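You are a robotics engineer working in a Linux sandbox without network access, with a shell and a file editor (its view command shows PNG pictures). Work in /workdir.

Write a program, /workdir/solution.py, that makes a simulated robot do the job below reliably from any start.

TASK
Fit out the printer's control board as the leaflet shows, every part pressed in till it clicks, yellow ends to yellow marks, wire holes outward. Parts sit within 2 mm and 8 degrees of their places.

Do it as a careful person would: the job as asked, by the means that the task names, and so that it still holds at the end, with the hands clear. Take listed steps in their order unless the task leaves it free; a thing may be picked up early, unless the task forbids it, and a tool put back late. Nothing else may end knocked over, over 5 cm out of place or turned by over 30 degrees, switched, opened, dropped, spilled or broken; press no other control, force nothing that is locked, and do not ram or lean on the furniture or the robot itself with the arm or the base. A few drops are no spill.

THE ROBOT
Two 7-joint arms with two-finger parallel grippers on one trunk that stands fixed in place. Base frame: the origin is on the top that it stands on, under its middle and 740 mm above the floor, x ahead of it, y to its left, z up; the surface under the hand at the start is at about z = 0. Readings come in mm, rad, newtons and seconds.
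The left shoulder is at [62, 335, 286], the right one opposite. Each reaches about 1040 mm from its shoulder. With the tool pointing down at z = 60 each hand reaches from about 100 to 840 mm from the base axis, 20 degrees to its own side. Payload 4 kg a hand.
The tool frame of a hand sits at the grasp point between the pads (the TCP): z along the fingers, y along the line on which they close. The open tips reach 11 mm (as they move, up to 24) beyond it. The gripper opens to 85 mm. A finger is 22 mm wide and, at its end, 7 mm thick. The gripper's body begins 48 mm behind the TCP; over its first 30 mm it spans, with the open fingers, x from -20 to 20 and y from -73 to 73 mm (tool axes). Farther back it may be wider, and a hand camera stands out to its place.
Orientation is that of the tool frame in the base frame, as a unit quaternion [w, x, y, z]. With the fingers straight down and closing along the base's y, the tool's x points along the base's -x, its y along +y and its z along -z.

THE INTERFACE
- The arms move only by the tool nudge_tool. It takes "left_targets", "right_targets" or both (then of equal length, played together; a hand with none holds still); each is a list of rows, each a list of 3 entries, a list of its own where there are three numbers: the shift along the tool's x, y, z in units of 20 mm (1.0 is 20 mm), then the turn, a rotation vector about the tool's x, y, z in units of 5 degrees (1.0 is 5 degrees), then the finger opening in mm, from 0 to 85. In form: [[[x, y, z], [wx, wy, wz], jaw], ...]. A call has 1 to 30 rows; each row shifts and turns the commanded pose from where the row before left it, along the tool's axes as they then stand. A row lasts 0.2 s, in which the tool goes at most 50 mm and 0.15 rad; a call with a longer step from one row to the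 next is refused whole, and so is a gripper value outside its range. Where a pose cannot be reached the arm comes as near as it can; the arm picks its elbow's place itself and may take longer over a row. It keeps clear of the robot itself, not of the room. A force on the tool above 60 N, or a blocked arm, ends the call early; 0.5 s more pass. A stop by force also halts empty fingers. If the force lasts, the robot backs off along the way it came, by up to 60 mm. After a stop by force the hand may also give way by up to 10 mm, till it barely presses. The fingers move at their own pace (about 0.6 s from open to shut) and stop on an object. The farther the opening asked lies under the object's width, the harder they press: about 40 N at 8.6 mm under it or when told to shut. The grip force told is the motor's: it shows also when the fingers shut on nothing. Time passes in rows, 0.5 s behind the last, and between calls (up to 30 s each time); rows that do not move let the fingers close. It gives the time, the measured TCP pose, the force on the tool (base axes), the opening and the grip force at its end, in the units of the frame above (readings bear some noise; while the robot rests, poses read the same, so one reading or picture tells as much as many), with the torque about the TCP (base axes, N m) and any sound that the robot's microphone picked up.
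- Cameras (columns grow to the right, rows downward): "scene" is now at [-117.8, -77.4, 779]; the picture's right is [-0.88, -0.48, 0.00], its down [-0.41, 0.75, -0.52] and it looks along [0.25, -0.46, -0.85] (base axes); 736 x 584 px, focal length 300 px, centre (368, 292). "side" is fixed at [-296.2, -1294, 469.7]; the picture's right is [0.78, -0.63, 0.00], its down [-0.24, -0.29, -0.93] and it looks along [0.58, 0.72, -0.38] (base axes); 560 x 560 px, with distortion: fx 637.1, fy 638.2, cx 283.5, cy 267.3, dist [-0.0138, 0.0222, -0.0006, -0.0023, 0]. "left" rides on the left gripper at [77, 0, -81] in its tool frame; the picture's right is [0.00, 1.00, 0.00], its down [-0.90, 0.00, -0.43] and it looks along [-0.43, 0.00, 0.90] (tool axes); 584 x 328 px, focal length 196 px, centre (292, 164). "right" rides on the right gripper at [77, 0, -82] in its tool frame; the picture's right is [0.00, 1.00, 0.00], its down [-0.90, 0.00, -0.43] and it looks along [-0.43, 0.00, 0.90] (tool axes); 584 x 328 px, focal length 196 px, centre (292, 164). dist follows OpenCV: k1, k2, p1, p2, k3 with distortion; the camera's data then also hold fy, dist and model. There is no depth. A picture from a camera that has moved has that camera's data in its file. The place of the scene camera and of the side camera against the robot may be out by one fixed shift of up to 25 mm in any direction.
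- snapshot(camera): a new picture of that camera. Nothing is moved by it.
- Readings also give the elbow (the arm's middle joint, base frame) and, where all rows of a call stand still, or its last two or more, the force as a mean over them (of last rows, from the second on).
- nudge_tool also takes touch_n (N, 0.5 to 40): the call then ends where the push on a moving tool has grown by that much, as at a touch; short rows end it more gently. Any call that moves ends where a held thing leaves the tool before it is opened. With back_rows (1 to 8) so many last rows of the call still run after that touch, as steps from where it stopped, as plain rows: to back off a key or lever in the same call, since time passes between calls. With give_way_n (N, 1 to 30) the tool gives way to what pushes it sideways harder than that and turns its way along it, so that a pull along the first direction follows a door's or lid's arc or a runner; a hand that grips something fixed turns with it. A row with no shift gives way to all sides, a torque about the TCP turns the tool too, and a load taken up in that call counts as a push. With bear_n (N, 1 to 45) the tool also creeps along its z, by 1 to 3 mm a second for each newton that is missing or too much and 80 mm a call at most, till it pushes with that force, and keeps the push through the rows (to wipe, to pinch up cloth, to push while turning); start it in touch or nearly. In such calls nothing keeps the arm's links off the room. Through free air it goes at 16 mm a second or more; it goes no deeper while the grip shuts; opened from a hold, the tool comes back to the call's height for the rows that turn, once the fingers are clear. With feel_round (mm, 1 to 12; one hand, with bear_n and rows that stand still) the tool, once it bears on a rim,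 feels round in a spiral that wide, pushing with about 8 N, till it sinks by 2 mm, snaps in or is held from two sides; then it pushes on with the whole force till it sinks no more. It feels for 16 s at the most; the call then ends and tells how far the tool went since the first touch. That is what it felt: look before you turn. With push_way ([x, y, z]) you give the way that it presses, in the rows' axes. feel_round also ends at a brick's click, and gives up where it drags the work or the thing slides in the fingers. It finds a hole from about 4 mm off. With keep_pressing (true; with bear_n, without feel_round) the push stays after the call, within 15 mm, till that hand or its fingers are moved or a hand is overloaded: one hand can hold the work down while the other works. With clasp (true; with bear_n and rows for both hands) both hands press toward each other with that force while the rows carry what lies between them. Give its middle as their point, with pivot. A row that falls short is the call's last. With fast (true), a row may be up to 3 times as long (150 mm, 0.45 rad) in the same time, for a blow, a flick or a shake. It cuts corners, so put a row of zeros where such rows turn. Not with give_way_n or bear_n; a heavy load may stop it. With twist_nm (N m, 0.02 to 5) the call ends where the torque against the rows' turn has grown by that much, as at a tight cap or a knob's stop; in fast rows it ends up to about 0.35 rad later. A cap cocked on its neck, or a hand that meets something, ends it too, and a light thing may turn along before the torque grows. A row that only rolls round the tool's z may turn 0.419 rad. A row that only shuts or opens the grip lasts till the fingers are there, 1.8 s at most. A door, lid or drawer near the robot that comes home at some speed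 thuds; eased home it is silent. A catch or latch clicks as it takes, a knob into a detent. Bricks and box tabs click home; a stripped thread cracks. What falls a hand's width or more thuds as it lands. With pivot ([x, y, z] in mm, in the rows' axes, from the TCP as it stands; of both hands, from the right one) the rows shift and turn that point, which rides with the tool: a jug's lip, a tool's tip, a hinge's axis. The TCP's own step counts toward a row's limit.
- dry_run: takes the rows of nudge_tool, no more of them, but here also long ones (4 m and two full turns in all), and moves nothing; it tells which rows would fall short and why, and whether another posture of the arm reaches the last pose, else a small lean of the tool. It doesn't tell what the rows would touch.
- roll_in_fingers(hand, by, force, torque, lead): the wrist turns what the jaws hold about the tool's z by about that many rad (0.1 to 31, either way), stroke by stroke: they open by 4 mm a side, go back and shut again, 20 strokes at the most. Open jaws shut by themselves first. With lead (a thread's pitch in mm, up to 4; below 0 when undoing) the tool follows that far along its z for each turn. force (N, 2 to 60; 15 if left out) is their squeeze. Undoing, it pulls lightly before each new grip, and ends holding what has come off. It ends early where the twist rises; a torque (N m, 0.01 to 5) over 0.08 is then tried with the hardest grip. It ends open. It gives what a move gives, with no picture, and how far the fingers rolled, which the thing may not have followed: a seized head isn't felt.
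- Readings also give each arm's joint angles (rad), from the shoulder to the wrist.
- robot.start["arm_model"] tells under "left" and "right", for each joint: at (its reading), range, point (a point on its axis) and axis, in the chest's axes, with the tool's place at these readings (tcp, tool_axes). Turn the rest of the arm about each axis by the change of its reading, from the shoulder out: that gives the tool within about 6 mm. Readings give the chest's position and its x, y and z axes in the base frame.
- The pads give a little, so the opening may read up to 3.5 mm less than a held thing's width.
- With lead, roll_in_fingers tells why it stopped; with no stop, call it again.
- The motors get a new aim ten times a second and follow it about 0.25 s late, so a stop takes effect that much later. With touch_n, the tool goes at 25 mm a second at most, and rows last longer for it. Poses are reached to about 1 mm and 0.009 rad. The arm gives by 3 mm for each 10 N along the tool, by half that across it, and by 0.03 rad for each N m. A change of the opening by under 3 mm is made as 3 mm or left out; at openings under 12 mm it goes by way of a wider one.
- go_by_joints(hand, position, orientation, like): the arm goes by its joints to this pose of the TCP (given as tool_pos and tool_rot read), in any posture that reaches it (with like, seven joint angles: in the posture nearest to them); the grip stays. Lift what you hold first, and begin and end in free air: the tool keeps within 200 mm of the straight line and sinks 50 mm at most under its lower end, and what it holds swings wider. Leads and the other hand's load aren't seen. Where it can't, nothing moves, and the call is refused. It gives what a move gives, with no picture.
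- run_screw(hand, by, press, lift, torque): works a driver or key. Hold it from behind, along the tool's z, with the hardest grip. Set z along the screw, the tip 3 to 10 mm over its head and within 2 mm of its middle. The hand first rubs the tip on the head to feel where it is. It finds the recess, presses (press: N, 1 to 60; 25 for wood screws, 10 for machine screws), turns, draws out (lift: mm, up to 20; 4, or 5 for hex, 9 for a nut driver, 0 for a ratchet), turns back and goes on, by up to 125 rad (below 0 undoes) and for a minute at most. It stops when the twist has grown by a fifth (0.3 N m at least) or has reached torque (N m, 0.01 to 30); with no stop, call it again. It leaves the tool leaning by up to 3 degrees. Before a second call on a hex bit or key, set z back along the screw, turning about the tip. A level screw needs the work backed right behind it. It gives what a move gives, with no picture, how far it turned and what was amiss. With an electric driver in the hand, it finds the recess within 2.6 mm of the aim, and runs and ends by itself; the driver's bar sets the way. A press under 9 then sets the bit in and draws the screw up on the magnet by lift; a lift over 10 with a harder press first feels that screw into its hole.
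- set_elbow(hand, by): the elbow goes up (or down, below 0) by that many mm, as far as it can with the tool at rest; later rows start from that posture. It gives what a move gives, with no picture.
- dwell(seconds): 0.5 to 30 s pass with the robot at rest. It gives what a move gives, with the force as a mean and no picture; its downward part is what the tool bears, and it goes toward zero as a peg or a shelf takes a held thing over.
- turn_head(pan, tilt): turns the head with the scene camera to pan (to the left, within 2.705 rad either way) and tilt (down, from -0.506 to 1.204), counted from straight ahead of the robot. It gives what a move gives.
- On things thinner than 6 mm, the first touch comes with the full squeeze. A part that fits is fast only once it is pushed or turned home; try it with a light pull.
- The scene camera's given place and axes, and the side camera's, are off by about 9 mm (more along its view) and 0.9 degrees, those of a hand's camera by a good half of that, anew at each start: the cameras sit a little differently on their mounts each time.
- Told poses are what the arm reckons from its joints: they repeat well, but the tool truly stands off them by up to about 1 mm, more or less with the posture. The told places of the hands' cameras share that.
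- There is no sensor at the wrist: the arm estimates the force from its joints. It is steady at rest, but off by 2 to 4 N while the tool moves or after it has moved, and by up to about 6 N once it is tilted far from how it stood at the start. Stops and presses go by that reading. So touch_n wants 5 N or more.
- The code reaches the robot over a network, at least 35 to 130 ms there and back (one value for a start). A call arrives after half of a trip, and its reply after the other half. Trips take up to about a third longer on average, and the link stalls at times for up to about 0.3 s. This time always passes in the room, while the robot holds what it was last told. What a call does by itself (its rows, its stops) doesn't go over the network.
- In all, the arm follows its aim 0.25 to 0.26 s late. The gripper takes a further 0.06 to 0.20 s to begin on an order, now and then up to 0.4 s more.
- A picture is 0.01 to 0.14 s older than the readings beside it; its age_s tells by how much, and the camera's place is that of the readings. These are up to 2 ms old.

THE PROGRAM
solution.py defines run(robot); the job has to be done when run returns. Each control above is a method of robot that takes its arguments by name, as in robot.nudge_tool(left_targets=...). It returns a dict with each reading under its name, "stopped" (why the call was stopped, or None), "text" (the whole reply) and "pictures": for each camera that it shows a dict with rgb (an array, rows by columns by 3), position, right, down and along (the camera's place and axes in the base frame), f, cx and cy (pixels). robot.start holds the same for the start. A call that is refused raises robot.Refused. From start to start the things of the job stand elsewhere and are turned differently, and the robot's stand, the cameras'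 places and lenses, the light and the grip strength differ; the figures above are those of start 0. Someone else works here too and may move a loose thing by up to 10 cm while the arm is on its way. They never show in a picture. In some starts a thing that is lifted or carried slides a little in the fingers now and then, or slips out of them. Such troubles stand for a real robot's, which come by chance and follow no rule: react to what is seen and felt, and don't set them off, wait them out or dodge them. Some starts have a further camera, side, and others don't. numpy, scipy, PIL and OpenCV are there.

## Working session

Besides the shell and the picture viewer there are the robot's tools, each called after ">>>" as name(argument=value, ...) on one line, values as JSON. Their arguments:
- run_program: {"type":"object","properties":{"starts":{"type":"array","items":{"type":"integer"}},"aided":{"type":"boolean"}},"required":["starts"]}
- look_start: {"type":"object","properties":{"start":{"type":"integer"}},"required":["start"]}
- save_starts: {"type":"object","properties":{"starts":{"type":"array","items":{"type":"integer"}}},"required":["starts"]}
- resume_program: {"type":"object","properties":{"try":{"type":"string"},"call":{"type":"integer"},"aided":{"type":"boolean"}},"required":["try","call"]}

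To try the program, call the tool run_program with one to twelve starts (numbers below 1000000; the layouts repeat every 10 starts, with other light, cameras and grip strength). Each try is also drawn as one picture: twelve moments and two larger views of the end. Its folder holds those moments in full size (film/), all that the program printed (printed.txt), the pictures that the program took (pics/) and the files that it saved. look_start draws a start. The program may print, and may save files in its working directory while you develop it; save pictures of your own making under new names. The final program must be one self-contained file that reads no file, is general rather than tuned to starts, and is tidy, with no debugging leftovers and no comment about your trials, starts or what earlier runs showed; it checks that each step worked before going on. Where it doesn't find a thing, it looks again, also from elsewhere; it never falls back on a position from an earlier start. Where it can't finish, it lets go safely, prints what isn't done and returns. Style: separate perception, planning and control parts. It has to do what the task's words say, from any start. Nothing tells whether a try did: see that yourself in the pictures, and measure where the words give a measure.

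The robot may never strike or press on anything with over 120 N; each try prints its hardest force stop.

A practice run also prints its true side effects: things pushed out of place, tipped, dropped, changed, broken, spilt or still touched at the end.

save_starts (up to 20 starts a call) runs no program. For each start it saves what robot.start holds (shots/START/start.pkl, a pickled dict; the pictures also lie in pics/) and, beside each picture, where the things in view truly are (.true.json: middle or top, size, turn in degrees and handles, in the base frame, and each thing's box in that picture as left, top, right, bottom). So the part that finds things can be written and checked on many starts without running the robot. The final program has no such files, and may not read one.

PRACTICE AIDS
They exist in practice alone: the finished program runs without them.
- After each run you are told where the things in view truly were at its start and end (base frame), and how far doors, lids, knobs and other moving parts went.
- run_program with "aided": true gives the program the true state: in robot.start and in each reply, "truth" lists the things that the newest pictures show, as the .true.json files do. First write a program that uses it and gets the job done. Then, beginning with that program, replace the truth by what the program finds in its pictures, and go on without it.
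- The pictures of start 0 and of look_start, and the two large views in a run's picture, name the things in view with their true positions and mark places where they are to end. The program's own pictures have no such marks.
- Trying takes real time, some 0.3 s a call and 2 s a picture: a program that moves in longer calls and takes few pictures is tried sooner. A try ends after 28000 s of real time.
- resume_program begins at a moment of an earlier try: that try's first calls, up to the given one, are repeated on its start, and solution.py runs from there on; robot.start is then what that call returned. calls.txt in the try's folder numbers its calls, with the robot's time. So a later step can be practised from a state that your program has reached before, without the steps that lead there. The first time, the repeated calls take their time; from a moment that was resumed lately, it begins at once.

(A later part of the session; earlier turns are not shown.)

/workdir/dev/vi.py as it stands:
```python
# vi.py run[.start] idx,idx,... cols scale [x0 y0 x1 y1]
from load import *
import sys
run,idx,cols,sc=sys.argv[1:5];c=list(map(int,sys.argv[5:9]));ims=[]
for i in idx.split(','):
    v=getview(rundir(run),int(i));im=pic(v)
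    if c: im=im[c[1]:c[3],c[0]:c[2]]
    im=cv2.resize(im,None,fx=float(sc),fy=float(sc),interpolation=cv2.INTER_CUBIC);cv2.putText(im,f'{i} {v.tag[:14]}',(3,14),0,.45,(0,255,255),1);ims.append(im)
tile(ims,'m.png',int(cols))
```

```bash
cd /workdir && cat src/j_work.py
```

```text
# ======================================================================================
# Control: picking, laying down and pressing in
# ======================================================================================

PROBE_FORCE, FEEL_FORCE, PRESS_FORCE = 15.0, 18.0, 34.0


class Handling:
    """Carries out one move of one part; here with a rough hold, after which the part has to be read anew."""

    def __init__(self, crew, scout, part, move):
        self.crew, self.scout, self.bench = crew, scout, crew.bench
        self.part, self.move, self.kind, self.handle = part, move, part.kind, move.grasp.handle
        self.arm = crew.arms[move.hand]
        self.picked_at = None

    def carry_out(self):
        try:
            self._reach()
            self._take()
            self._bring()
        except MISHAPS:
            if self.arm.load is not None:
                self._put_back()
            if self.part not in self.bench.parts:
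                self.scout.lost_at += [self.picked_at[:3, 3], self.arm.tool[:3, 3]]
            raise

    def _go(self, tool):
        self.crew.go(self.arm.hand, tool)

    def _reach(self):
        """Brings the open fingers to just before the part."""
        if not self.scout.calibrate(self.arm.hand):
            raise Trouble(f'the {self.arm.hand} camera could not be brought over the board')
        self.crew.park(other_hand(self.arm.hand))
        self.arm.open_to(self.handle.width + 2 * self.move.opening)
        self._go(hover_over(self.part.pose @ self.move.grasp.tool))

    def _get_round(self):
        tool = self.part.pose @ self.move.grasp.tool
        steps = ((3, 26), (2, 20), (1, 14), (0.5, 9), (0, 5), (0, 2), (0, 0))
        left = self.arm.feel_along([shift(0, 0, up) @ tool @ shift(0, 0, -back) for up, back in steps], 11)
        if left > 3.5 and not self.arm.readings['stopped']:
            left = self.arm.feel_along(straight(self.arm.tool, tool, 2), 11)
        if left > 3.5:
            self._let_go_where_it_lies('the fingers did not get round')

    def _take(self):
        self._get_round()
        self.arm.grip(0)
        if self.arm.gap < 3:
            self._let_go_where_it_lies('the fingers closed beside')
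        self._lift(np.array([(*apply(inverse(self.arm.tool), self.part.centre), 18)]))

    def _lift(self, load):
        self.picked_at, holder = self.arm.tool, self.bench.holder_round(self.part)
        if holder is not None:
            self._pull_out(holder)
        self.bench.parts.remove(self.part)
        self.arm.load = load
        for way in way_up(self.part, replace(self.bench, holders=[]).clutter()):
            self.arm.line(shift(way) @ self.arm.tool, 10)

    def _pull_out(self, holder):
        """Draws the part's pins out of a holder, which is light and would come along if it were not held."""
        toward_middle = -np.sign(apply(inverse(holder), self.part.centre)[0]) * holder[:3, 0]
        loose = False
        with contextlib.suppress(NoWay), self.crew.holding_down(other_hand(self.arm.hand), holder, self.part.centre):
            loose = self.arm.work_loose(toward_middle)
        if not loose:
            self._let_go_where_it_lies('the holder did not give up')

    def _let_go_where_it_lies(self, why):
        self.arm.open_to(max(self.arm.gap, self.handle.width + 2 * self.move.opening))
        self.arm.draw_back(hover_over(self.arm.tool))
        trouble = Trouble(f'{why} the {self.part.name}')
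        self.part.forget()
        raise trouble

    def _bring(self):
        self._lay_down(self.move.end @ inverse(self.move.start) @ self.picked_at, 0.0)

    def _lay_down(self, tool, floor):
        """Lowers the hand to about this pose, till the part rests at the floor's height, and lets go."""
        self._go(shift(0, 0, 25) @ tool)
        self._lower(tool)
        self.part.pose = tool @ inverse(self.picked_at) @ self.part.pose
        self.bench.parts.append(self.part)
        self._release(self.move.opening)
        self.part.forget()

    def _lower(self, tool):
        self.arm.feel_along([shift(0, 0, z) @ tool for z in (17, 13, 10, 7, 4.5, 2.5, 1, 0, -0.5)], 10)

    def _put_back(self):
        """Lays the part down where it was taken, or failing that right under the hand."""
        with contextlib.suppress(Trouble):
            self._lay_down(self.picked_at, self.part.hull[:, 2].min())
        with contextlib.suppress(Trouble):
            if self.arm.load is not None:
                self.arm.let_go()
        self.part.forget()

    def _release(self, opening, about=None):
        """Opens the fingers and draws them back; if a pose is given, from evenly round a part that stands there."""
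        arm = self.arm
        arm.open_to(max(12.0, self.handle.width + 2 * opening))
        aside = 0 if about is None else apply(inverse(arm.tool) @ about, self.handle.middle)[1]
        if abs(aside) > 0.8:
            arm.line(arm.tool @ shift(0, np.clip(aside, -2.5, 2.5), 0))
        arm.draw_back(hover_over(arm.tool))


class FineHandling(Handling):
    """A move by one of the part's handles, in which its pose is kept track of: to a new rest, or into its seat."""

    held = first_sound = None

    def _look(self):
        return self.crew.look(self.arm.hand)

    def _tool_for(self, at, height=0.0):
        """The tool pose that has the held part so high over a pose."""
        return shift(0, 0, height) @ at @ inverse(self.held)

    def _confirm(self, least):
        """Refines the lying part's pose from a new view."""
        reading = confirm(self.kind, self.part.pose, self._look(), self.bench.scenery(self.part))
        if reading.explained < least or not same_pose(self.kind, reading.pose, self.part.pose, 4, 10):
            return False
        self.part.pose = reading.pose
        return True

    def _take(self):
        arm, part = self.arm, self.part
        if not self._confirm(0.2):
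            part.forget()
            raise Trouble(f'the {self.kind.name} no longer lies as it was seen')
        self._get_round()
        self._confirm(0.2)
        tool = part.pose @ self.move.grasp.tool
        if apart(arm.tool, tool)[0] > 0.7 and not arm.readings['stopped']:
            arm.line(tool, 2, touch_n=10)
        if self.bench.holder_round(part) is not None:
            arm.line(shift(0, 0, -4) @ tool, 0.7, touch_n=7)
            arm.line(shift(0, 0, 0.5) @ arm.tool)
        self.held = self._squared(inverse(arm.tool) @ part.pose)
        arm.grip(self.handle.width)
        if not -3.6 < arm.gap - self.handle.width < 1.8:
            self._let_go_where_it_lies('the fingers did not close rightly on')
        self._lift(placed(self.kind.balls(), self.held))

    def _squared(self, held):
        """The part's pose in the tool once the pads have closed on its handle."""
        middle, axis = apply(held, self.handle.middle), held[:3, self.handle.axis]
        square = pose(Rotation.align_vectors([np.sign(axis[1]) * EY], [axis])[0].as_matrix())
        return shift(middle * (1, 0, 1)) @ square @ shift(-middle) @ held

    def _read_hold(self):
        """Looks how the part sits in the fingers; tells whether it was seen there."""
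        reading = read_in_hand(self.kind, self.handle, self.held, self._look())
        if reading.explained > GOOD_READING:
            self.held, self.arm.load = reading.pose, placed(self.kind.balls(), reading.pose)
        return reading.explained > GOOD_READING

    def _bring(self):
        if self.move.seat:
            self._insert()
        else:
            self._lay_down(self._tool_for(self.move.end), 0.0)

    def _lay_down(self, tool, floor):
        self._go(shift(0, 0, 25) @ tool)
        if not self.kind.pale:
            self._read_hold()
        self._lower(shift(0, 0, max(floor - apply(tool @ self.held, self.kind.hull)[:, 2].min(), -0.8)) @ tool)
        flat = resting(self.kind, self.arm.tool @ self.held, [0.0], 15)
        self.part.pose = self.arm.tool @ self.held if flat is None else flat
        self.bench.parts.append(self.part)
        self._release(self.move.opening)
        if flat is None or not self.part.sure or not self._confirm(GOOD_READING):
            self.part.forget()

    def _insert(self):
        arm = self.arm
        self._check_hold()
        self.first_sound = len(arm.sounds)
        goal = self._aim()
        free = arm.force
        self._press_home(goal, min(len(self.part.failures), 2))
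        if not self._clicked():
            arm.ease(free)
        if not self._clicked():
            arm.draw_back(shift(0, 0, 32) @ arm.tool)
            raise Trouble(f'the {self.kind.name} did not click in')
        clutter, arm.load = self.bench.clutter(), None
        self.part.pose, self.part.seat, self.part.checked = self.move.end, self.move.seat, False
        self.bench.parts.append(self.part)
        arm.ease(free)
        self._release(release_opening(arm.tool, self.handle.width, clutter), goal)

    def _check_hold(self):
        """Shows the held part to the camera against plain ground, and makes sure that it can still be seated so."""
        arm, middle = self.arm, apply(self.held, self.kind.middle)
        poses = (tool for ground in self.bench.backdrops(self.kind) for tool in itertools.islice(
            showing_poses(self.crew.motion(arm.hand), arm.camera.mount, self._tool_for(self.move.end, 60), middle, ground), 0, 8, 4))
        for tool in poses:
            with contextlib.suppress(NoWay):
                self._go(tool)
                if self._read_hold():
                    break
        if not has_room(self._tool_for(self.move.end), self.handle.width, self.bench.clutter(), -1.0):
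            raise Trouble(f'the {self.kind.name} has slid too far in the fingers')

    def _aim(self):
        """Brings the part to just over its seat, as the camera shows the board; gives the seat's pose."""
        arm, travel, board = self.arm, self.kind.travel, self.bench.board
        in_board, goal = inverse(board) @ self.move.end, self.move.end
        self._go(self._tool_for(goal, travel + 24))
        for heights in ((19, 14, 10, 7), (5,)):
            view = self._look()
            view = without(view, Solids.of(self.kind.shape, view.tool @ self.held).corners(), 4)
            goal = locate_board(self.bench.board_shape(), board, view, np.array(self.move.seat.place)) @ in_board
            arm.feel_along([self._tool_for(goal, travel + z) for z in heights], 11)
        for z in (3.2, 1.5):
            if not arm.readings['stopped']:
                arm.line(self._tool_for(goal, travel + z), touch_n=11)
        return goal

    def _offset(self, goal):
        """How far the part is beside its seat, and how far its pins are in."""
        x, y, z = (inverse(goal) @ self.arm.tool @ self.held)[:3, 3]
        return np.hypot(x, y), self.kind.travel - z

    def _clicked(self):
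        sounds = ''.join(self.arm.sounds[self.first_sound:])
        return sounds.rfind('snap') > sounds.rfind('pop')

    def _press_home(self, goal, attempt):
        """Presses lightly, feels for the holes if the pins stand on the rim, and presses hard only once they are in."""
        arm, travel = self.arm, self.kind.travel
        if self._clicked() or self._offset(goal)[1] < -3.5:
            return
        arm.press(PROBE_FORCE, 4)
        aside, depth = self._offset(goal)
        if not self._clicked() and aside < 3 and -2.5 < depth < 1.7:
            arm.press(FEEL_FORCE, 3, feel_round=2 + 0.5 * attempt)
        for force in (PRESS_FORCE, PRESS_FORCE + 3 * attempt):
            aside, depth = self._offset(goal)
            pins_in = aside < (3.2 if depth > 4 else 1.9 + 0.5 * attempt) and 1.3 - 0.4 * attempt < depth < travel + 4
            if pins_in and not self._clicked():
                arm.press(force, max(travel - depth, 1))


# ======================================================================================
# The job
# ======================================================================================

class Job:
    """Fills the board's seats in the leaflet's order."""

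    PATIENCE = 24

    def __init__(self, robot):
        self.bench = Bench(stepped_block(OPEN_ZONE[1] + 5, -2000, 2000))
        self.crew = Crew(robot, self.bench)
        self.scout = Scout(self.crew, self.bench, robot.start['pictures']['scene'])
        self.spent = dict.fromkeys(leaflet_seats(), 0)

    def work(self):
        self.scout.survey()
        shoulder = self.crew.arms[self.scout.main].chain.shoulder
        order = sorted(self.spent, key=lambda seat: (seat.step, abs(apply(self.bench.board, seat.place)[1] - shoulder[1])))
        self.spent = dict.fromkeys(order, 0)
        while seat := self._next_seat():
            self.spent[seat] += 1
            try:
                self._next_move(seat)
            except MISHAPS as trouble:
                print(f'{seat.label}: {trouble}')
                self.crew.parked.clear()
                self.spent[seat] += self.PATIENCE // 2 if isinstance(trouble, NotFound) else 2

    def _next_seat(self):
        """The first open seat, once the finished steps have been looked over; all of them if a part was heard to pop out."""
        popped, self.crew.sounds[:] = 'pop' in ''.join(self.crew.sounds), []
        for part in self.bench.seated():
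            part.checked &= not popped
        while True:
            seat = next((seat for seat, spent in self.spent.items() if spent < self.PATIENCE and not self.bench.is_filled(seat)), None)
            due = [part for part in self.bench.seated() if not part.checked and (popped or not seat or part.seat.step != seat.step)]
            if not due:
                return seat
            self.scout.check_seats([part for part in due if part.seat.step == due[0].seat.step])

    def _planner(self, planner, part, *more):
        motions = {hand: self.crew.motion(hand, True) for hand in HANDS}
        costs = {hand: np.inf if hand in self.scout.blind else 1.2 * (hand != self.scout.main) + (not arm.camera.calibrated)
                 for hand, arm in self.crew.arms.items()}
        return planner(self.bench, motions, costs, part, *more)

    def _next_move(self, seat):
        part, goal = self.scout.find(seat.kind), self.bench.board @ seat.pose
        if part.kind and same_pose(seat.kind, part.pose, goal, 1.2, 5):
            part.pose, part.seat, part.checked = goal, seat, False
            return
        part, move = self._choose_move(part, seat)
        try:
            (Handling if move.rough else FineHandling)(self.crew, self.scout, part, move).carry_out()
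        except MISHAPS:
            part.failures.append(move)
            raise

    def _choose_move(self, part, seat):
        """The part's next move; if it offers no hold, that of a neighbour that may be in its way."""
        def gap(other):
            return other.solids().clearance(np.r_[part.centre, 0], 999)[()]
        neighbours = sorted((other for other in self.bench.loose() if other is not part and gap(other) < 110), key=gap)
        move = self._own_move(part, seat, False)
        for other in neighbours[:3]:
            if not move and not other.checked and other in self.bench.parts:
                self.scout.inspect(other)
        move = move or part in self.bench.parts and self._own_move(part, seat, True)
        if move:
            return part, move
        for other in neighbours:
            if other.kind and other.checked and other in self.bench.parts:
                move = self._planner(MovePlanner, other, next(own for own in self.spent if own.kind is other.kind)).move_aside()
                if move:
                    return other, move
        part.forget()
        part.failures.append(None)
        raise Trouble(f'no grasp was found for the {seat.kind.name}')

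    def _own_move(self, part, seat, or_rough):
        """A move by a handle; a rough one first where the part is hard to read or to take where it lies."""
        def fine():
            return self._planner(MovePlanner, part, seat).next_move() if part.kind is seat.kind else None

        def rough():
            return None if part.long else self._planner(ShiftPlanner, part).next_move()
        failed_here = sum(move is not None and apart(move.start, part.pose)[0] < 20 for move in part.failures)
        cramped = self.bench.clutter(part).clearance(np.r_[part.centre, 0])[()] < 25
        if not part.kind or failed_here % 3 == 2 or (cramped and not part.sure and not failed_here):
            return rough() or fine()
        return fine() or (rough() if or_rough else None)

    def finish(self):
        """Takes both hands clear and tells what is left undone."""
        self.crew.parked.clear()
        for hand, arm in self.crew.arms.items():
            with contextlib.suppress(*MISHAPS):
                if arm.load is not None:
                    arm.let_go()
                self.crew.park(hand)
        undone = [f'{seat.label} ({seat.kind.name})' for seat in self.spent if not self.bench.is_filled(seat)]
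        print('Not fitted: ' + ', '.join(undone) if undone else 'All parts are fitted.')


def run(robot):
    job = Job(robot)
    try:
        job.work()
    except MISHAPS as trouble:
        print(f'Stopped: {trouble}')
    finally:
        job.finish()
```

```bash
cd /workdir && cat src/e_scene.py; sed -n 1,120p src/f_plan.py
```

```text
# ======================================================================================
# Perception: the bench top, the furniture, the holders and the board
# ======================================================================================

STEP = 4.0
XS, YS = np.arange(-100, 640, STEP), np.arange(-1100, 1100, STEP)
GRID = np.dstack([*np.meshgrid(XS, YS), np.zeros((len(YS), len(XS)))])
BOARD_HEIGHT, CABINET_TOP, FURNITURE_TOP, WORK_SPAN = 25.6, 190.0, 280.0, 540.0


def from_above(view, mask, z=0.0):
    """A mask laid onto the level plane at height z; zero where the picture doesn't show that plane."""
    points = GRID + z * EZ
    pixels = view.project(points).astype(np.float32)
    pixels[apply(inverse(view.camera), points)[..., 2] < 20] = -9
    return cv2.remap((mask * view.free).astype(np.float32), pixels, None, cv2.INTER_LINEAR)


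def votes(views, test, z):
    """For each cell of the plane, the share of the views of it in which its colour passes the test."""
    passed = sum(from_above(view, test(view.rgb), z) for view in views)
    return passed / (sum(from_above(view, 1, z) for view in views) + 0.1)


def cover(view, outlines, margin=0):
    """Mask of what convex things, given by their corners, cover in the picture."""
    mask = np.zeros(view.rgb.shape[:2], np.uint8)
    for corners in outlines:
        if apply(inverse(view.camera), corners)[:, 2].max() > 5:
            cv2.fillConvexPoly(mask, cv2.convexHull(np.rint(view.project(corners).clip(-3e4, 3e4)).astype(np.int32)), 1)
    return grown(mask, margin)


def grown(mask, margin):
    return cv2.dilate(mask.astype(np.uint8), np.ones((2 * margin + 1,) * 2, np.uint8)) > 0


def opened(mask, size):
    return ndimage.binary_opening(mask, np.ones((size, size), bool))


def colourfulness(rgb):
    return np.ptp(rgb, axis=-1) / (rgb.mean(-1) + 0.25)


def is_pink(rgb):
    r, g, b = np.moveaxis(smooth(rgb, 0.7), -1, 0)
    return (r > 1.17 * g) & (r < 2.3 * g) & (b > 1.01 * g) & (r > 1.08 * b)


def is_orange(rgb):
    r, g, b = np.moveaxis(rgb, -1, 0)
    return (r > 1.35 * g) & (g > 1.3 * b)


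def is_white(rgb):
    return (rgb.min(-1) > 1.3) & (rgb[..., 2] < 1.1 * rgb[..., 0])


def bare_top(view):
    """Mask of the bare bench top: the even grey that runs on from the open zone before the robot."""
    soft = smooth(view.rgb, 1.0)
    level = np.log(soft + 0.1)
    slope = np.hypot(cv2.Sobel(level, cv2.CV_32F, 1, 0), cv2.Sobel(level, cv2.CV_32F, 0, 1)).max(-1) / 8
    grey = (colourfulness(soft) < 0.18) & (view.free > 0)
    if not grey.any():
        return grey
    even = grey & (slope < max(0.018, 2.6 * np.median(slope[grey])))
    count, labels = cv2.connectedComponents(opened(even, 3).astype(np.uint8), connectivity=4)
    keep = np.bincount(labels[in_open_zone(view)], minlength=count) > 300
    keep[0] = False
    return grown(keep[labels], 1) & grey


def board_outline(views, yaws):
    """Where the circuit board's green lies best in the views, as a pose that may be off by half a turn."""
    green, white = votes(views, is_board_green, BOARD_HEIGHT), votes(views, is_white, BOARD_HEIGHT)
    around = np.dstack([*np.meshgrid(*[np.arange(-38, 39) * STEP] * 2), np.zeros((77, 77))])
    best = (-np.inf, None)
    for yaw in yaws:
        beyond = (np.abs(apply(turn(EZ, -yaw), around)) - BOARD.high[0])[..., :2].max(-1)
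        inside, ring = ((m / m.sum()).astype(np.float32) for m in (beyond < 0, (beyond > 0) & (beyond < 24)))
        score = cv2.filter2D(green, -1, inside - ring) - cv2.filter2D(white, -1, ring)
        cell = np.unravel_index(score.argmax(), score.shape)
        best = max(best, (score[cell], shift(GRID[cell] + BOARD_HEIGHT * EZ) @ turn(EZ, yaw)), key=lambda b: b[0])
    return best[1] if best[0] > 0.25 else None


def find_board(views):
    """The board's pose from far views of the whole bench, or None."""
    outline = board_outline(views, range(0, 180, 4))
    if outline is None:
        return None
    view = max(views, key=lambda v: (v.shows(apply(outline, BOARD.outline)).sum(), -np.linalg.norm((v.camera - outline)[:3, 3])))
    outline = board_outline([view], [np.degrees(untwist(outline)[5])]) if len(views) > 1 else outline
    fits = [fit_pose(BOARD, at, [view], [2, 1, 0.5], held_near(at, 8, (1, 1, 4)), true_colours=True)
            for at in (outline, outline @ turn(EZ, 180))]
    return min(fits, key=lambda fit: fit[2][0].mean_cost())[0]


def board_in_view(shape, view, board):
    """The best fit of the board to one view whose camera is not well known, and the weight that it deserves."""
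    outline = board_outline([view], [np.degrees(untwist(board)[5])])
    starts = [at for at in (board, outline) if at is not None and apart(at, board)[0] < 45]
    rough = [fit_pose(shape, at, [view], [3, 1.5], held_near(at, 15, (1, 1, 2)), true_colours=True) for at in starts]
    at = min(rough, key=lambda fit: fit[2][0].mean_cost())[0]
    at, info, _ = fit_pose(shape, at, [view], [0.7, 0], held_near(at, 15, (1, 1, 2)))
    return at, np.linalg.cholesky(info / 2 + info.T / 2 + 1e-6 * np.eye(6)).T / 1.5


def calibrate(shape, views, board, board_doubt):
    """From views of the board by one hand: its camera's mount, the board's pose and the camera's blur."""
    seen = [(view, *board_in_view(shape, view, board)) for view in views]
    level = shift(*board[:2, 3], BOARD_HEIGHT) @ turn(EZ, np.degrees(untwist(board)[5]))
    doubts = np.r_[8, 8, 8, 0.01, 0.01, 0.01, board_doubt, board_doubt, 0.15, 0.002, 0.002, board_doubt / 150]

    def misfit(x):
        mount, at = CAMERA_MOUNT @ twist(x[:6]), level @ twist(x[6:])
        return np.concatenate([x / doubts] + [weight @ untwist(inverse(view.tool @ mount @ inverse(view.camera) @ fit) @ at)
                                              for view, fit, weight in seen])
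    x = least_squares(misfit, np.zeros(12), x_scale=doubts, loss='cauchy', f_scale=4).x

    def blur_cost(blur):
        return sum(Comparison(replace(view, blur=blur), view.window(apply(at, shape.outline), 4), [(shape, at)]).cost()
                   for view, at, _ in seen[:2])
    return CAMERA_MOUNT @ twist(x[:6]), level @ twist(x[6:]), min((0.45, 0.6, 0.8, 1.0, 1.25, 1.6), key=blur_cost)


def find_holders(views):
    """Poses of the pink parts holders."""
    share = votes(views, is_pink, HOLDER.high[0, 2])
    pink = opened(share > 0.55, 3)
    count, labels, stats, _ = cv2.connectedComponentsWithStats(grown(pink, 1).astype(np.uint8))

    def covered(at):
        return share[(np.abs(apply(inverse(at), GRID)[..., :2]) < HOLDER.high[0, :2]).all(-1)].sum()
    holders = []
    for label in range(1, count):
        if stats[label, cv2.CC_STAT_AREA] * STEP ** 2 > 8000:
            (x, y), (w, h), angle = cv2.minAreaRect(GRID[(labels == label) & pink][:, :2].astype(np.float32))
            at = max((shift(x, y, 0) @ turn(EZ, angle + 90 * (w > h)) @ shift(0, along, 0) for along in range(-45, 46, 3)), key=covered)
            near = [view for view in views if view.shows(apply(at, HOLDER.outline)).sum() >= 3]
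            holders.append(fit_pose(HOLDER, at, near, [2, 0.7], held_near(at, (4, 4, 0.3), (0.1, 0.1, 3)))[0])
    return holders


class TopMap:
    """Which cells of the bench top have been seen bare, and where furniture stands on the rest."""

    def __init__(self):
        self.surveyed, self.green, self.orange = np.zeros((3, *GRID.shape[:2]), bool)
        self.times_bare = np.zeros(GRID.shape[:2], int)

    @property
    def bare(self):
        return self.times_bare > 0

    def add(self, view, bare):
        self.times_bare += from_above(view, bare) > 0.9

    def add_survey(self, view):
        """From a view that looks straight down. Other views only sharpen the furniture's edges."""
        self.surveyed |= from_above(view, bare_top(view)) > 0.9
        self.green |= from_above(view, is_board_green(view.rgb)) > 0.5
        self.orange |= from_above(view, is_orange(view.rgb)) > 0.5

    def spots(self, middle):
        """Points near the middle with bare top all round them."""
        near = (GRID[..., 0] > 40) & (GRID[..., 0] < 460) & (np.abs(GRID[..., 1] - middle) < 420)
        return GRID[::6, ::6][(~grown(~self.bare, 6) & near)[::6, ::6]][:, :2]

    def unexplained(self, middle, known):
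        """Points of the work area that have not been seen bare and where nothing is known to be."""
        cells = ~self.bare & (GRID[..., 0] > OPEN_ZONE[0] - 20) & (GRID[..., 0] < 500) & (np.abs(GRID[..., 1] - middle) < WORK_SPAN)
        cells[cells] = known.clearance(np.c_[GRID[cells], np.zeros(cells.sum())] + (0, 0, 6, 0)) > 5
        return GRID[opened(cells, 3)]

    def furniture(self, low_things):
        """Solids for all that is not bare or known to be low: a slope for the leaflet, upright blocks for the rest."""
        unknown = ~self.surveyed & ~(grown(self.surveyed, 4) & (self.times_bare > 1)) & (GRID[..., 0] > OPEN_ZONE[1] - 40)
        unknown[unknown] = low_things.clearance(np.c_[GRID[unknown], np.zeros(unknown.sum())] + (0, 0, 4, 0)) > 6
        upright, solids = np.ones(len(YS), bool), Solids()
        leaflet = self._leaflet(self._front(unknown))
        if leaflet:
            at, half = leaflet
            upright = np.abs(YS - at[1, 3]) > half + 8
            solids += Solids.block((0, -half, 0), (160, half, 320), at @ turn(EY, 30))
            solids += Solids.block((150, -half - 20, 0), (320, half + 20, FURNITURE_TOP), at)
        front, start = ndimage.grey_opening(self._front(unknown & ~grown(opened(self.orange, 2), 3)), 21), 0
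        for row in range(1, len(YS) + 1):
            if row == len(YS) or upright[row] != upright[start] or np.ptp(front[start:row + 1]) > 2 * STEP:
                if upright[start]:
                    solids += stepped_block(front[start:row].min() - 8, YS[start] - STEP / 2, YS[row - 1] + STEP / 2)
                start = row
        return solids

    @staticmethod
    def _front(unknown):
        """For each row of cells, how far ahead the first wide thing begins."""
        return XS[opened(unknown | (XS >= XS[-15]), 15).argmax(1)]

    def _leaflet(self, front):
        """The pose and half the length of the straight foot line under the leaflet's green pictures, or None."""
        behind = GRID[..., 0] - front[:, None]
        pictures = ndimage.uniform_filter1d((self.green & (behind > 0) & (behind < 160)).any(1) * 1.0, 101)
        if pictures.max() < 0.35:
            return None
        middle = np.median(YS[pictures > 0.9 * pictures.max()])
        near, best = np.abs(YS - middle) < 170, (0, None)
        for slope, x in itertools.product(np.arange(-0.3, 0.3, 0.01), np.arange(front[near].min(), front[near].min() + 60, 2)):
            off = front - x - slope * (YS - middle)
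            best = max(best, ((np.abs(off[near]) < 4).sum() - (off[near] < -8).sum(), (slope, x, off)), key=lambda b: b[0])
        if best[0] < 0.3 * near.sum():
            return None
        slope, x, off = best[1]
        labels, _ = ndimage.label(ndimage.binary_closing(np.abs(off) < 10, np.ones(9, bool)))
        first, last = YS[(labels == np.bincount(labels[near], labels[near] > 0).argmax()) & (np.abs(YS - middle) < 310)][[0, -1]]
        y = (first + last) / 2
        return shift(x + slope * (y - middle), y, 0) @ turn(EZ, -np.degrees(np.arctan(slope))), (last - first) / 2 + 12


def stepped_block(front, y0, y1):
    """Room for a drawer cabinet from `front` on, and for something taller that leans back."""
    return Solids.block((front, y0, 0), (900, y1, CABINET_TOP)) + Solids.block((front + 110, y0, 0), (900, y1, FURNITURE_TOP))


# ======================================================================================
# Planning: the arms, the room they move in, and ways through it
# ======================================================================================

HANDS = ('left', 'right')
PAD_WIDTH, PAD_LENGTH, PAD_THICK = 22.0, 37.5, 7.0
CLUTTER_TOP = 62.0
HEAD_POST = np.array([(0, 0, 20, 58)] + [(x, 0, 88, 40) for x in (-90, -60, -30, 0, 25, 48)]
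                     + [(25 - z / 4, 0, z, 27) for z in range(115, 700, 30)] + [(-160, 0, 780, 115)], float)


def finger_balls(gap):
    """The fingers with their links as balls (x, y, z, radius) in the tool frame."""
    y, z = gap / 2, tip_reach(gap)
    across = np.linspace(-11, 11, 7)
    balls = [(x, y + dy, z, 0) for x in across for dy in (0.8, PAD_THICK)]
    balls += [(x, y + dy, z - back, 0) for x in (-11, 11) for dy in (0.8, PAD_THICK) for back in (5, 10, 16, 23, 30, 37)]
    for side in (-1, 1):
        balls += [(5 * side, y + 7, z - 24, 6), (6 * side, y + 11, z - 34, 7), (12 * side, y + 7.5, z - 46, 8),
                  (9 * side, y + 25, z - 51, 8), (9 * side, 52 + y / 4, -62, 11), (9 * side, 50, -85, 14)]
    return np.vstack([balls, np.array(balls) * (1, -1, 1, 1)])


def hand_balls(gap):
    body = [(0, y, -69, 22) for y in (-24, 0, 24)] + [(0, 0, z, 43) for z in (-112, -145)]
    body += [(x, y, z, 13) for x, z in ((88, -84), (68, -95)) for y in (-11, 11)] + [(48, 0, -112, 16)]
    body += [(x, y, z, 11) for x, z in ((-41, -88), (-51, -112)) for y in (-12, 12)]
    body += [(52, y, -166, 22) for y in (-26, 0, 26)] + [(0, 0, z, 45) for z in (-185, -225, -265, -309)]
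    return np.vstack([finger_balls(gap), body])


def placed(balls, at):
    """Balls carried by one pose or by a stack of poses."""
    centres = balls[:, :3] @ np.swapaxes(at[..., :3, :3], -1, -2) + at[..., None, :3, 3]
    return np.concatenate([centres, np.broadcast_to(balls[:, 3:], centres.shape[:-1] + (1,))], -1)


class Solids:
    """Turned boxes, for asking how far balls keep clear of them."""

    def __init__(self, items=()):
        self.items = list(items)
        self.to_box = np.array([inverse(at) for at, _ in self.items], np.float32).reshape(-1, 4, 4)
        self.half = np.array([half for _, half in self.items], np.float32).reshape(-1, 3)

    def __add__(self, other):
        return Solids(self.items + other.items)

    @staticmethod
    def block(low, high, at=np.eye(4)):
        low, high = np.asarray(low, float), np.asarray(high, float)
        return Solids([(at @ shift((low + high) / 2), (high - low) / 2)])

    @staticmethod
    def of(shape, at):
        return Solids((at @ shift((low + high) / 2), (high - low) / 2)
                      for low, high in zip(shape.low, shape.high) if min(high - low) > 0.8)

    def corners(self, margin=0.0):
        return np.array([apply(at, (2 * CORNER_BITS - 1) * (half + margin)) for at, half in self.items]).reshape(-1, 8, 3)

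    def near(self, point, distance):
        if not self.items:
            return self
        return Solids(itertools.compress(self.items, self._distances(np.array([point]), slice(None))[0] < distance))

    def _distances(self, points, which):
        to_box = self.to_box[which]
        local = (points.astype(np.float32) @ to_box[:, :3, :3].reshape(-1, 3).T).reshape(len(points), -1, 3)
        out = np.abs(local + to_box[:, :3, 3]) - self.half[which]
        x, y, z = np.moveaxis(out, -1, 0)
        inside = np.minimum(np.maximum(np.maximum(x, y), z), 0)
        return np.sqrt(np.maximum(x, 0) ** 2 + np.maximum(y, 0) ** 2 + np.maximum(z, 0) ** 2) + inside

    def clearance(self, balls, enough=40.0):
        """For each ball the gap to the nearest box, up to `enough`."""
        flat = balls.reshape(-1, 4)
        out = np.full(len(flat), enough)
        if self.items and len(flat):
            middle = (flat[:, :3].min(0) + flat[:, :3].max(0)) / 2
            span = (np.linalg.norm(flat[:, :3] - middle, axis=1) + flat[:, 3]).max()
            near = self._distances(middle[None], slice(None))[0] < span + enough
            for i in range(0, len(flat) if near.any() else 0, 4000):
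                part = flat[i:i + 4000]
                out[i:i + 4000] = np.minimum(self._distances(part[:, :3], near).min(1) - part[:, 3], enough)
        return out.reshape(balls.shape[:-1])


def ball_gaps(a, b):
    """Least gap between the sets of balls a[..., n, 4] and b[..., m, 4]."""
    d = a[..., :, None, :3] - b[..., None, :, :3]
    return (np.sqrt((d * d).sum(-1)) - a[..., :, None, 3] - b[..., None, :, 3]).min((-1, -2))


class Chain:
    """Kinematics of one arm, from the robot's own model of it."""

    SWIVELS = np.radians([-70, -50, -32, -15, 0, 15, 32, 50, 70])

    def __init__(self, model, chest):
        points = np.vstack([model['point'], model['tcp']]).astype(float)
        axes, tool = np.array(model['axis'], float), np.array(model['tool_axes']).T
        for i, angle in enumerate(model['at']):
            rot = Rotation.from_rotvec(-unit(axes[i]) * angle).as_matrix()
            points[i + 1:] = (points[i + 1:] - points[i]) @ rot.T + points[i]
            axes[i + 1:], tool = axes[i + 1:] @ rot.T, rot @ tool
        self.points, self.axes, self.tool = points + chest, np.round(axes), np.round(tool)
        self.limits = np.array(model['range'])
        self.shoulder = np.r_[self.points[0, :2], self.points[1, 2]]
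        self.upper, self.fore, self.wrist = np.diff(self.points[1::2, 2])
        self.column = np.array([(*self.shoulder[:2], z, 47) for z in range(0, 150, 21)]
                               + [(*self.shoulder[:2], z, 58) for z in (185, 235, 286)], float)
        self._cross = [np.cross(np.eye(3), axis) for axis in self.axes]

    def forward(self, q):
        """Joint points, joint axes and tool poses for a stack of postures."""
        q = np.atleast_2d(q)
        rot, points, axes = np.tile(np.eye(3), (len(q), 1, 1)), [np.tile(self.points[0], (len(q), 1))], []
```

```bash
cd /workdir && W=170 dev/lg 33.53 1030 1140; cat dev/hook.py | head -150
```

```text
 ELBOW plan 651 was 653 now 653 tool 0.0
 #754 1499 nu9 r [333. -89.1 77.7] F [2.2 -0.3 -0.9] g 19.2 _carry<_c
 ELBOW plan 639 was 648 now 648 tool 0.0
 #755 1501 nu6 r [222.8 -230.1 129.7] F [1.8 0. -1.1] g 19.2 _carry<_c
 ELBOW plan 683 was 690 now 690 tool 0.0
 CARRY True 182mm 76deg 1.6s [1.0, 0.3, 0.1, 2.4, 0.3, 0.8, 0.4]
 view 150 _read_hold<_check_hold
 HAND d113_hand 150 [0.8 -0.2 0.7 -0. 1.4 0.1] expl 0.22 0.2s TRUE plug-in relay d[-0. -0.5 -5.5] yaw90.0 tilt15
 #758 1505 nu5 r [207.8 -42.8 85.7] F [-2. -1. -0.1] g 19.2 _carry<_c
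 ELBOW plan 648 was 648 now 648 tool 0.0
 #759 1506 nu4 r [219.9 101.7 97.2] F [-1.3 -0.9 0.] g 7.9 STOP: the held thing left the tool; the commanded pose is now the measured one {'stopped in row 4 (right hand)'
 #760 1508 nu3 r [220.1 101.7 97.4] F [-1.2 -0.8 0.] g 0.0 grip<_carry
!!! RELAY: the right hand lost its part
 #762 1512 go r [416.9 209.8 428.6] F [0.6 0.6 -1.3] g 85.2 _g<swing
 #763 1515 go r [690.8 -344.2 420.7] F [1.5 1. -0.4] g 85.2 _g<swing
 #764 1519 go r [376.2 -857.1 420.1] F [0.8 -0.3 -1.] g 85.2 _g<swing
 #765 1521 go r [-113.3 -744.9 222.] F [-0.5 -0.9 -0.1] g 85.2 _g<swing
 #766 1525 go r [-164.4 -377.8 138.1] F [-1. 0.4 -1.2] g 85.2 _g<swing
 #767 1527 go r [-128.8 -231.2 107.4] F [1.3 0.6 -1.2] g 85.2 _g<swing
 #771 1534 go r [-85.2 -682.8 161.6] F [0.5 0.7 1.5] g 85.2 _g<swing
 #772 1536 go r [225.2 -759.9 238.5] F [0.1 -1.7 0.5] g 85.2 _g<swing
 #773 1538 go r [521.5 -566.6 347.] F [0.6 0.3 0.3] g 85.2 _g<swing
 #774 1541 go r [534. -114.2 325.8] F [-0.1 0.7 -1.5] g 85.2 _g<swing
 #775 1544 go r [182.2 177.3 306.8] F [1.6 2.6 -1.8] g 85.2 _g<swing
 #776 1547 go r [270.9 -202.1 125.3] F [-0.4 0.6 1.2] g 85.2 _g<swing
 #777 1551 go r [-29.3 -89.9 373.9] F [1.7 0.8 -0.3] g 85.2 _g<swing
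 #778 1555 go r [-56.9 -154.2 101.5] F [0.9 1.8 -1.3] g 85.2 _g<swing
 #781 1558 go r [-145.3 -106.2 138.7] F [1.9 -0.6 -0.8] g 85.2 _g<swing
 #782 1566 go r [-275.9 -169.7 175.8] F [-0.6 0.2 -1.7] g 85.2 _g<swing
 #783 1571 go r [-247.7 -364.2 140.1] F [-1. 0.7 -1.4] g 85.2 _g<swing
 #784 1576 go r [-137.8 -510.4 141.2] F [1.1 1.1 -0.3] g 85.2 _g<swing
 #785 1577 go r [-125.1 -359.3 107.] F [0.1 0.5 -0.5] g 85.2 _g<swing
 LOST [77.2 -449.3 9.]
 #789 1582 go r [-112.8 -361.6 137.7] F [-0.5 0.8 -0.1] g 85.2 _g<swing
 #790 1585 go r [-34.2 -148.6 166.6] F [3.3 1. -1.] g 85.2 _g<swing
 #791 1592 go r [-167.5 -138.4 120.9] F [0.7 0.7 -1.8] g 85.2 _g<swing
 #792 1599 go r [-341.1 -99.5 187.1] F [0.2 0.6 0.7] g 85.2 _g<swing
 #793 1602 go r [-165.7 -136.4 122.1] F [-0.1 0.9 -2.2] g 85.2 _g<swing
 #794 1603 go r [-74.5 -165.7 107.4] F [2.4 0.2 -2.] g 85.2 _g<swing
 REC d114_rec [154, 155] [16.4 -346.7 21.3] up [-0.1 0. 1.] [('relay', 0.74, 2887), ('relay', 0.74, 2933), ('relay', 0.71, 2951)] 0.7s TRUE radio module d[45.6 148.7 -13.
 #800 1610 go r [-178.5 -191.3 137.4] F [-0.5 -0.3 -0.3] g 85.2 _g<swing
 #801 1616 go r [-223.7 -284.3 149.2] F [-1.2 0.4 -0.7] g 85.2 _g<swing
 #802 1621 go r [-269.5 -372.9 186.2] F [1. -0.2 0.1] g 85.2 _g<swing
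 #803 1628 go r [-127.6 -408.1 107.2] F [0.7 1.5 -0.5] g 85.2 _g<swing
 #809 1635 go r [-51.6 -371. 170.4] F [0.5 0.1 -0.9] g 85.2 _g<swing
 #810 1637 go r [-77.6 -471.3 106.8] F [1.2 0.9 -1.1] g 85.2 _g<swing
 #820 1650 go r [-44.9 -154. 184.1] F [1.1 0.2 -1.8] g 85.2 _g<swing
 #821 1654 go r [34.2 -128.6 293.1] F [3.4 2.7 -0.9] g 85.2 _g<swing
 #822 1659 go r [19.8 -185.6 196.5] F [1.3 1.8 -1.2] g 85.2 _g<swing
 #823 1664 go r [-74.5 -167.9 107.] F [1.5 0.7 0.2] g 85.2 _g<swing
 #827 1668 go r [-162.8 -135.6 123.3] F [0.7 1. -2.] g 85.2 _g<swing
 #828 1673 go r [-192.9 -203.1 147.4] F [-0.8 0.3 -0.7] g 85.2 _g<swing
 #829 1678 go r [-206.2 -269.7 180.2] F [0.3 0.5 -1.] g 85.2 _g<swing
 #830 1683 go r [-76. -443.4 149.7] F [1.2 1.4 0.4] g 85.2 _g<swing
 #831 1686 go r [-125. -361.2 107.2] F [2.2 1.9 2.2] g 85.2 _g<swing
 REC d115_rec [162, 164] [17.6 -348.4 18.5] up [0. 0. 1.] [('relay', 0.75, 2949), ('relay', 0.74, 2954), ('relay', 0.72, 2975)] 0.8s TRUE radio module d[44.4 150.4 -10.5]
 #841 1696 go r [-67.1 -341.9 119.8] F [0.7 1.4 -0.2] g 85.2 _g<swing
 #842 1697 go r [-143.1 -250.7 107.1] F [1.5 0.4 0.3] g 85.2 _g<swing
 #846 1706 go r [-167.9 -256. 230.2] F [-0.5 -1. -0.3] g 85.2 _g<swing
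 #847 1708 go r [47.9 -105.8 248.3] F [-1. 1.3 -0.6] g 85.2 _g<swing
 #848 1711 go r [319. -291.9 221.5] F [-1.1 1. 0.3] g 85.2 _g<swing
 #849 1712 go r [322.2 -521.8 241.2] F [-1.3 -0.2 0.3] g 85.2 _g<swing
 #850 1718 go r [84.8 -590. 184.5] F [0.6 0.1 -0.2] g 85.2 _g<swing
 #851 1724 go r [-156.6 -599.1 165.3] F [0.1 0.7 -2.8] g 85.2 _g<swing
 #852 1725 go r [-75.7 -473.8 107.5] F [0.2 0.4 -0.7] g 85.2 _g<swing
import time,sys,traceback,builtins,resource
exec(open('/workdir/dev/store.py').read())
np.set_printoptions(precision=1,suppress=True,linewidth=200)
_F=open('log.txt','w');_T0=time.time();_S={'v':0,'d':0,'calls':0,'truth':None,'t':0}
DEG=np.r_[1,1,1,57.3,57.3,57.3]
def L(*a): builtins.print(*a,file=_F,flush=True)
def print(*a):
    L('!!!',*a);_S['n']=_S.get('n',0)+1
    if str(a[0]).startswith(('Not fit','All parts','Stopped','real','Traceback')) or 'Error' in str(a[0]): builtins.print(*[str(x)[-400:] for x in a],flush=True)
def D(name,o):
    _S['d']+=1;n=f'd{_S["d"]:03d}_{name}';dump(n+'.pkl',o);return n
def _vn(v):
    e=_RGB.get(id(v.rgb));return e[0] if e else -1
def _who():
    f=sys._getframe(2);o=[]
    while f and len(o)<2:
        n=f.f_code.co_name
        if n not in('g','look','_look','run_rows','follow','line','_call','w','_go_by_joints','_travel','go','_go'): o.append(n)
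        f=f.f_back
    return '<'.join(o)
def _truth(p):
    if not _S['truth']: return ''
    t=min(_S['truth'],key=lambda t:np.linalg.norm(np.array(t['centre'])-p));return f"TRUE {t['name']} d{np.array(t['centre'])-p} yaw{t.get('yaw')} tilt{t.get('tilt')}"
class _Robot:
    def __init__(s,r): s.r=r;s.start=r.start;s.Refused=r.Refused
    def __getattr__(s,name):
        def g(**kw):
            _S['calls']+=1
            try: r=getattr(s.r,name)(**kw)
            except s.r.Refused as e: L('    REFUSED',name,str(e)[:200]);raise
            if name=='dry_run': 'short' in r['text'] and L('    DRY',r['text'][:110]);return r
            if name=='snapshot': _S['truth']=r.get('truth');_S['pic']=r['pictures'][kw['camera']]['rgb'];return r
            h=kw.get('hand') or ('left' if 'left_targets' in kw else 'right');rows=kw.get(h+'_targets',[]);_S['t']=r['t']
            opt={k:v for k,v in kw.items() if k in('touch_n','bear_n','feel_round')}
            odd={k:v for k,v in r.items() if k not in('pictures','text','truth','t','stopped','stops so far') and not k.startswith(('left','right','chest','head'))}
            L(f'    #{_S["calls"]} {r["t"]:.0f} {name[:2]}{len(rows) or ""} {h[0]}',np.array(r[h+'_tool_pos']),'F',np.array(r[h+'_wrist_force']),'g',r[h+'_finger_gap'],opt or '',r['stopped'] or '',odd or '',_who())
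            return r
        return g
def wrap(owner,name,after):
    f=owner[name] if isinstance(owner,dict) else getattr(owner,name)
    def w(*a,**k):
        t=time.process_time();r=f(*a,**k);after(r,time.process_time()-t,*a,**k);return r
    if isinstance(owner,dict): owner[name]=w
    else: setattr(owner,name,w)
def _look(v,t,arm,balls):
    _S['v']+=1;_RGB[id(v.rgb)]=(_S['v'],weakref.ref(v.rgb));tag=_who()
    pickle.dump({**v.__dict__,'rgb':cv2.imencode('.png',_S['pic'])[1],'grey':arm.camera.grey,'free':np.packbits(v.free>0),'truth':_S['truth'],'tag':tag},open(f'v{_S["v"]:03d}.pkl','wb'))
    L(f'   view {_S["v"]} {tag}')
wrap(Arm,'look',_look)
G=globals()
wrap(G,'calibrate',lambda r,t,*a:L('  CAL',D('cal',(a,r)),untwist(inverse(CAMERA_MOUNT)@r[0])*DEG,'board',untwist(r[1])*DEG,r[2],f'{t:.1f}s'))
def _rec(R,t,blobs,kinds,levels,leaning,scenery):
    c=apply(R[0].pose,R[0].kind.middle)
    L('  REC',D('rec',((blobs,kinds,levels,leaning,scenery),R)),[_vn(b.view) for b in blobs],'lean'*leaning,c,'up',R[0].pose[2,:3],[(r.kind.name[:8],round(float(r.explained),2),round(r.cost)) for r in R],f'{t:.1f}s',_truth(c))
wrap(G,'recognise',_rec)
def _con(r,t,kind,at,v,scenery):
    c=apply(r.pose,kind.middle);L('  CONF',D('conf',((kind,at,v,scenery),r)),_vn(v),c-apply(at,kind.middle),f'{apart(at,r.pose)[1]:.1f}deg expl {r.explained:.2f}',_truth(c))
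wrap(G,'confirm',_con)
def _hand(r,t,kind,handle,held,v):
    d=np.r_[apply(r.pose,kind.middle)-apply(held,kind.middle),untwist(r.pose@inverse(held))[3:]]*DEG
    L('  HAND',D('hand',((kind,handle,held,v),r)),_vn(v),d,f'expl {r.explained:.2f} {t:.1f}s',_truth(apply(v.tool@held,kind.middle)))
wrap(G,'read_in_hand',_hand)
def _seat(r,t,kind,goal,V,scenery):
    p,O=r;L('  SEAT',D('seat',((kind,goal,V,scenery),r)),kind.name[:8],[_vn(v) for v in V],f'expl {p.explained:.2f}',[(*np.round(apart(goal@shift(kind.middle),o.pose@shift(kind.middle)),1).tolist(),round(float(o.cost/p.cost),2)) for o in O],f'{t:.1f}s',_truth(apply(goal,kind.middle)))
wrap(G,'read_in_seat',_seat)
wrap(G,'hole_evidence',lambda r,t,k,at,v:L('   HOLES',_vn(v),round(r,2)))
wrap(G,'locate_board',lambda r,t,s,b,v,p:L('  BOARD',_vn(v),untwist(inverse(b@shift(p))@r@shift(p))*DEG,f'{t:.1f}s'))
def _mv(m,t,P):
    n=D('plan',(P.bench,P.motions,P.hand_costs,P.part,P.seat,m))
    if m is None: return L(' MOVE none',n,P.kind.name,P.part.centre,f'{t:.1f}s')
    L(' MOVE',n,P.seat.label,P.kind.name,P.part.centre,m.hand,f'h{P.kind.handles.index(m.grasp.handle)} tilt {tilt_of(m.start@m.grasp.tool):.0f}>{tilt_of(m.end@m.grasp.tool):.0f} cost {m.cost:.1f}',np.array(m.grasp.margins),'SEAT' if m.seat else m.end[:2,3],f'{t:.1f}s','pad',apply(inverse(m.grasp.tool),m.grasp.handle.middle))
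wrap(MovePlanner,'next_move',_mv);wrap(MovePlanner,'move_aside',_mv)
def _plan(r,t,m,tool,q,goal):
    if r is None: L('  NOWAY',D('way',(m,tool,q,goal)),f'{t:.1f}s')
wrap(Motion,'plan',_plan)
def _sur(r,t,s):
    L(' SURVEY',D('sur',(s.bench,s.top)),[h[:2,3] for h in s.bench.holders])
    for p in s.bench.parts: k=max(p.likeness,key=p.likeness.get);L('     ',p.centre,p.size,k.name,round(p.likeness[k],2))
wrap(Scout,'survey',_sur)
wrap(Scout,'lose',lambda r,t,s,p:L('  LOST',p.centre))
_press=Arm.press
def press(s,*a,**k):
    t0=s.tool;r=_press(s,*a,**k);L('  PRESS',s.tool[:3,3]-t0[:3,3],f'{apart(t0,s.tool)[1]:.1f}deg',r.get('heard'),r['stopped']);return r
Arm.press=press
if os.path.exists('/workdir/dev/extra.py'): exec(open('/workdir/dev/extra.py').read())
_run=run
def run(robot):
    try: _run(_Robot(robot))
    except Exception: print(traceback.format_exc()[-900:])
    print(f'real {_S.get("n",1)-1} troubles {time.time()-_T0:.0f}s cpu {time.process_time():.0f}s sim {_S["t"]:.0f}s views {_S["v"]} calls {_S["calls"]} mem {resource.getrusage(0).ru_maxrss//1024}')

_cy=Crew._carry
def _c(s,hand,goal):
    t=time.process_time();a=s.arms[hand];t0=a.tool;ok=_cy(s,hand,goal);L('    CARRY',ok,f'{apart(t0,goal)[0]:.0f}mm {apart(t0,goal)[1]:.0f}deg {time.process_time()-t:.1f}s',a.joints.round(1).tolist());return ok
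Crew._carry=_c
```

```bash
cd /workdir && python3 dev/vi.py 33.53 152,153,154,155,162,164 3 1.0
```

```text
(no output)
```

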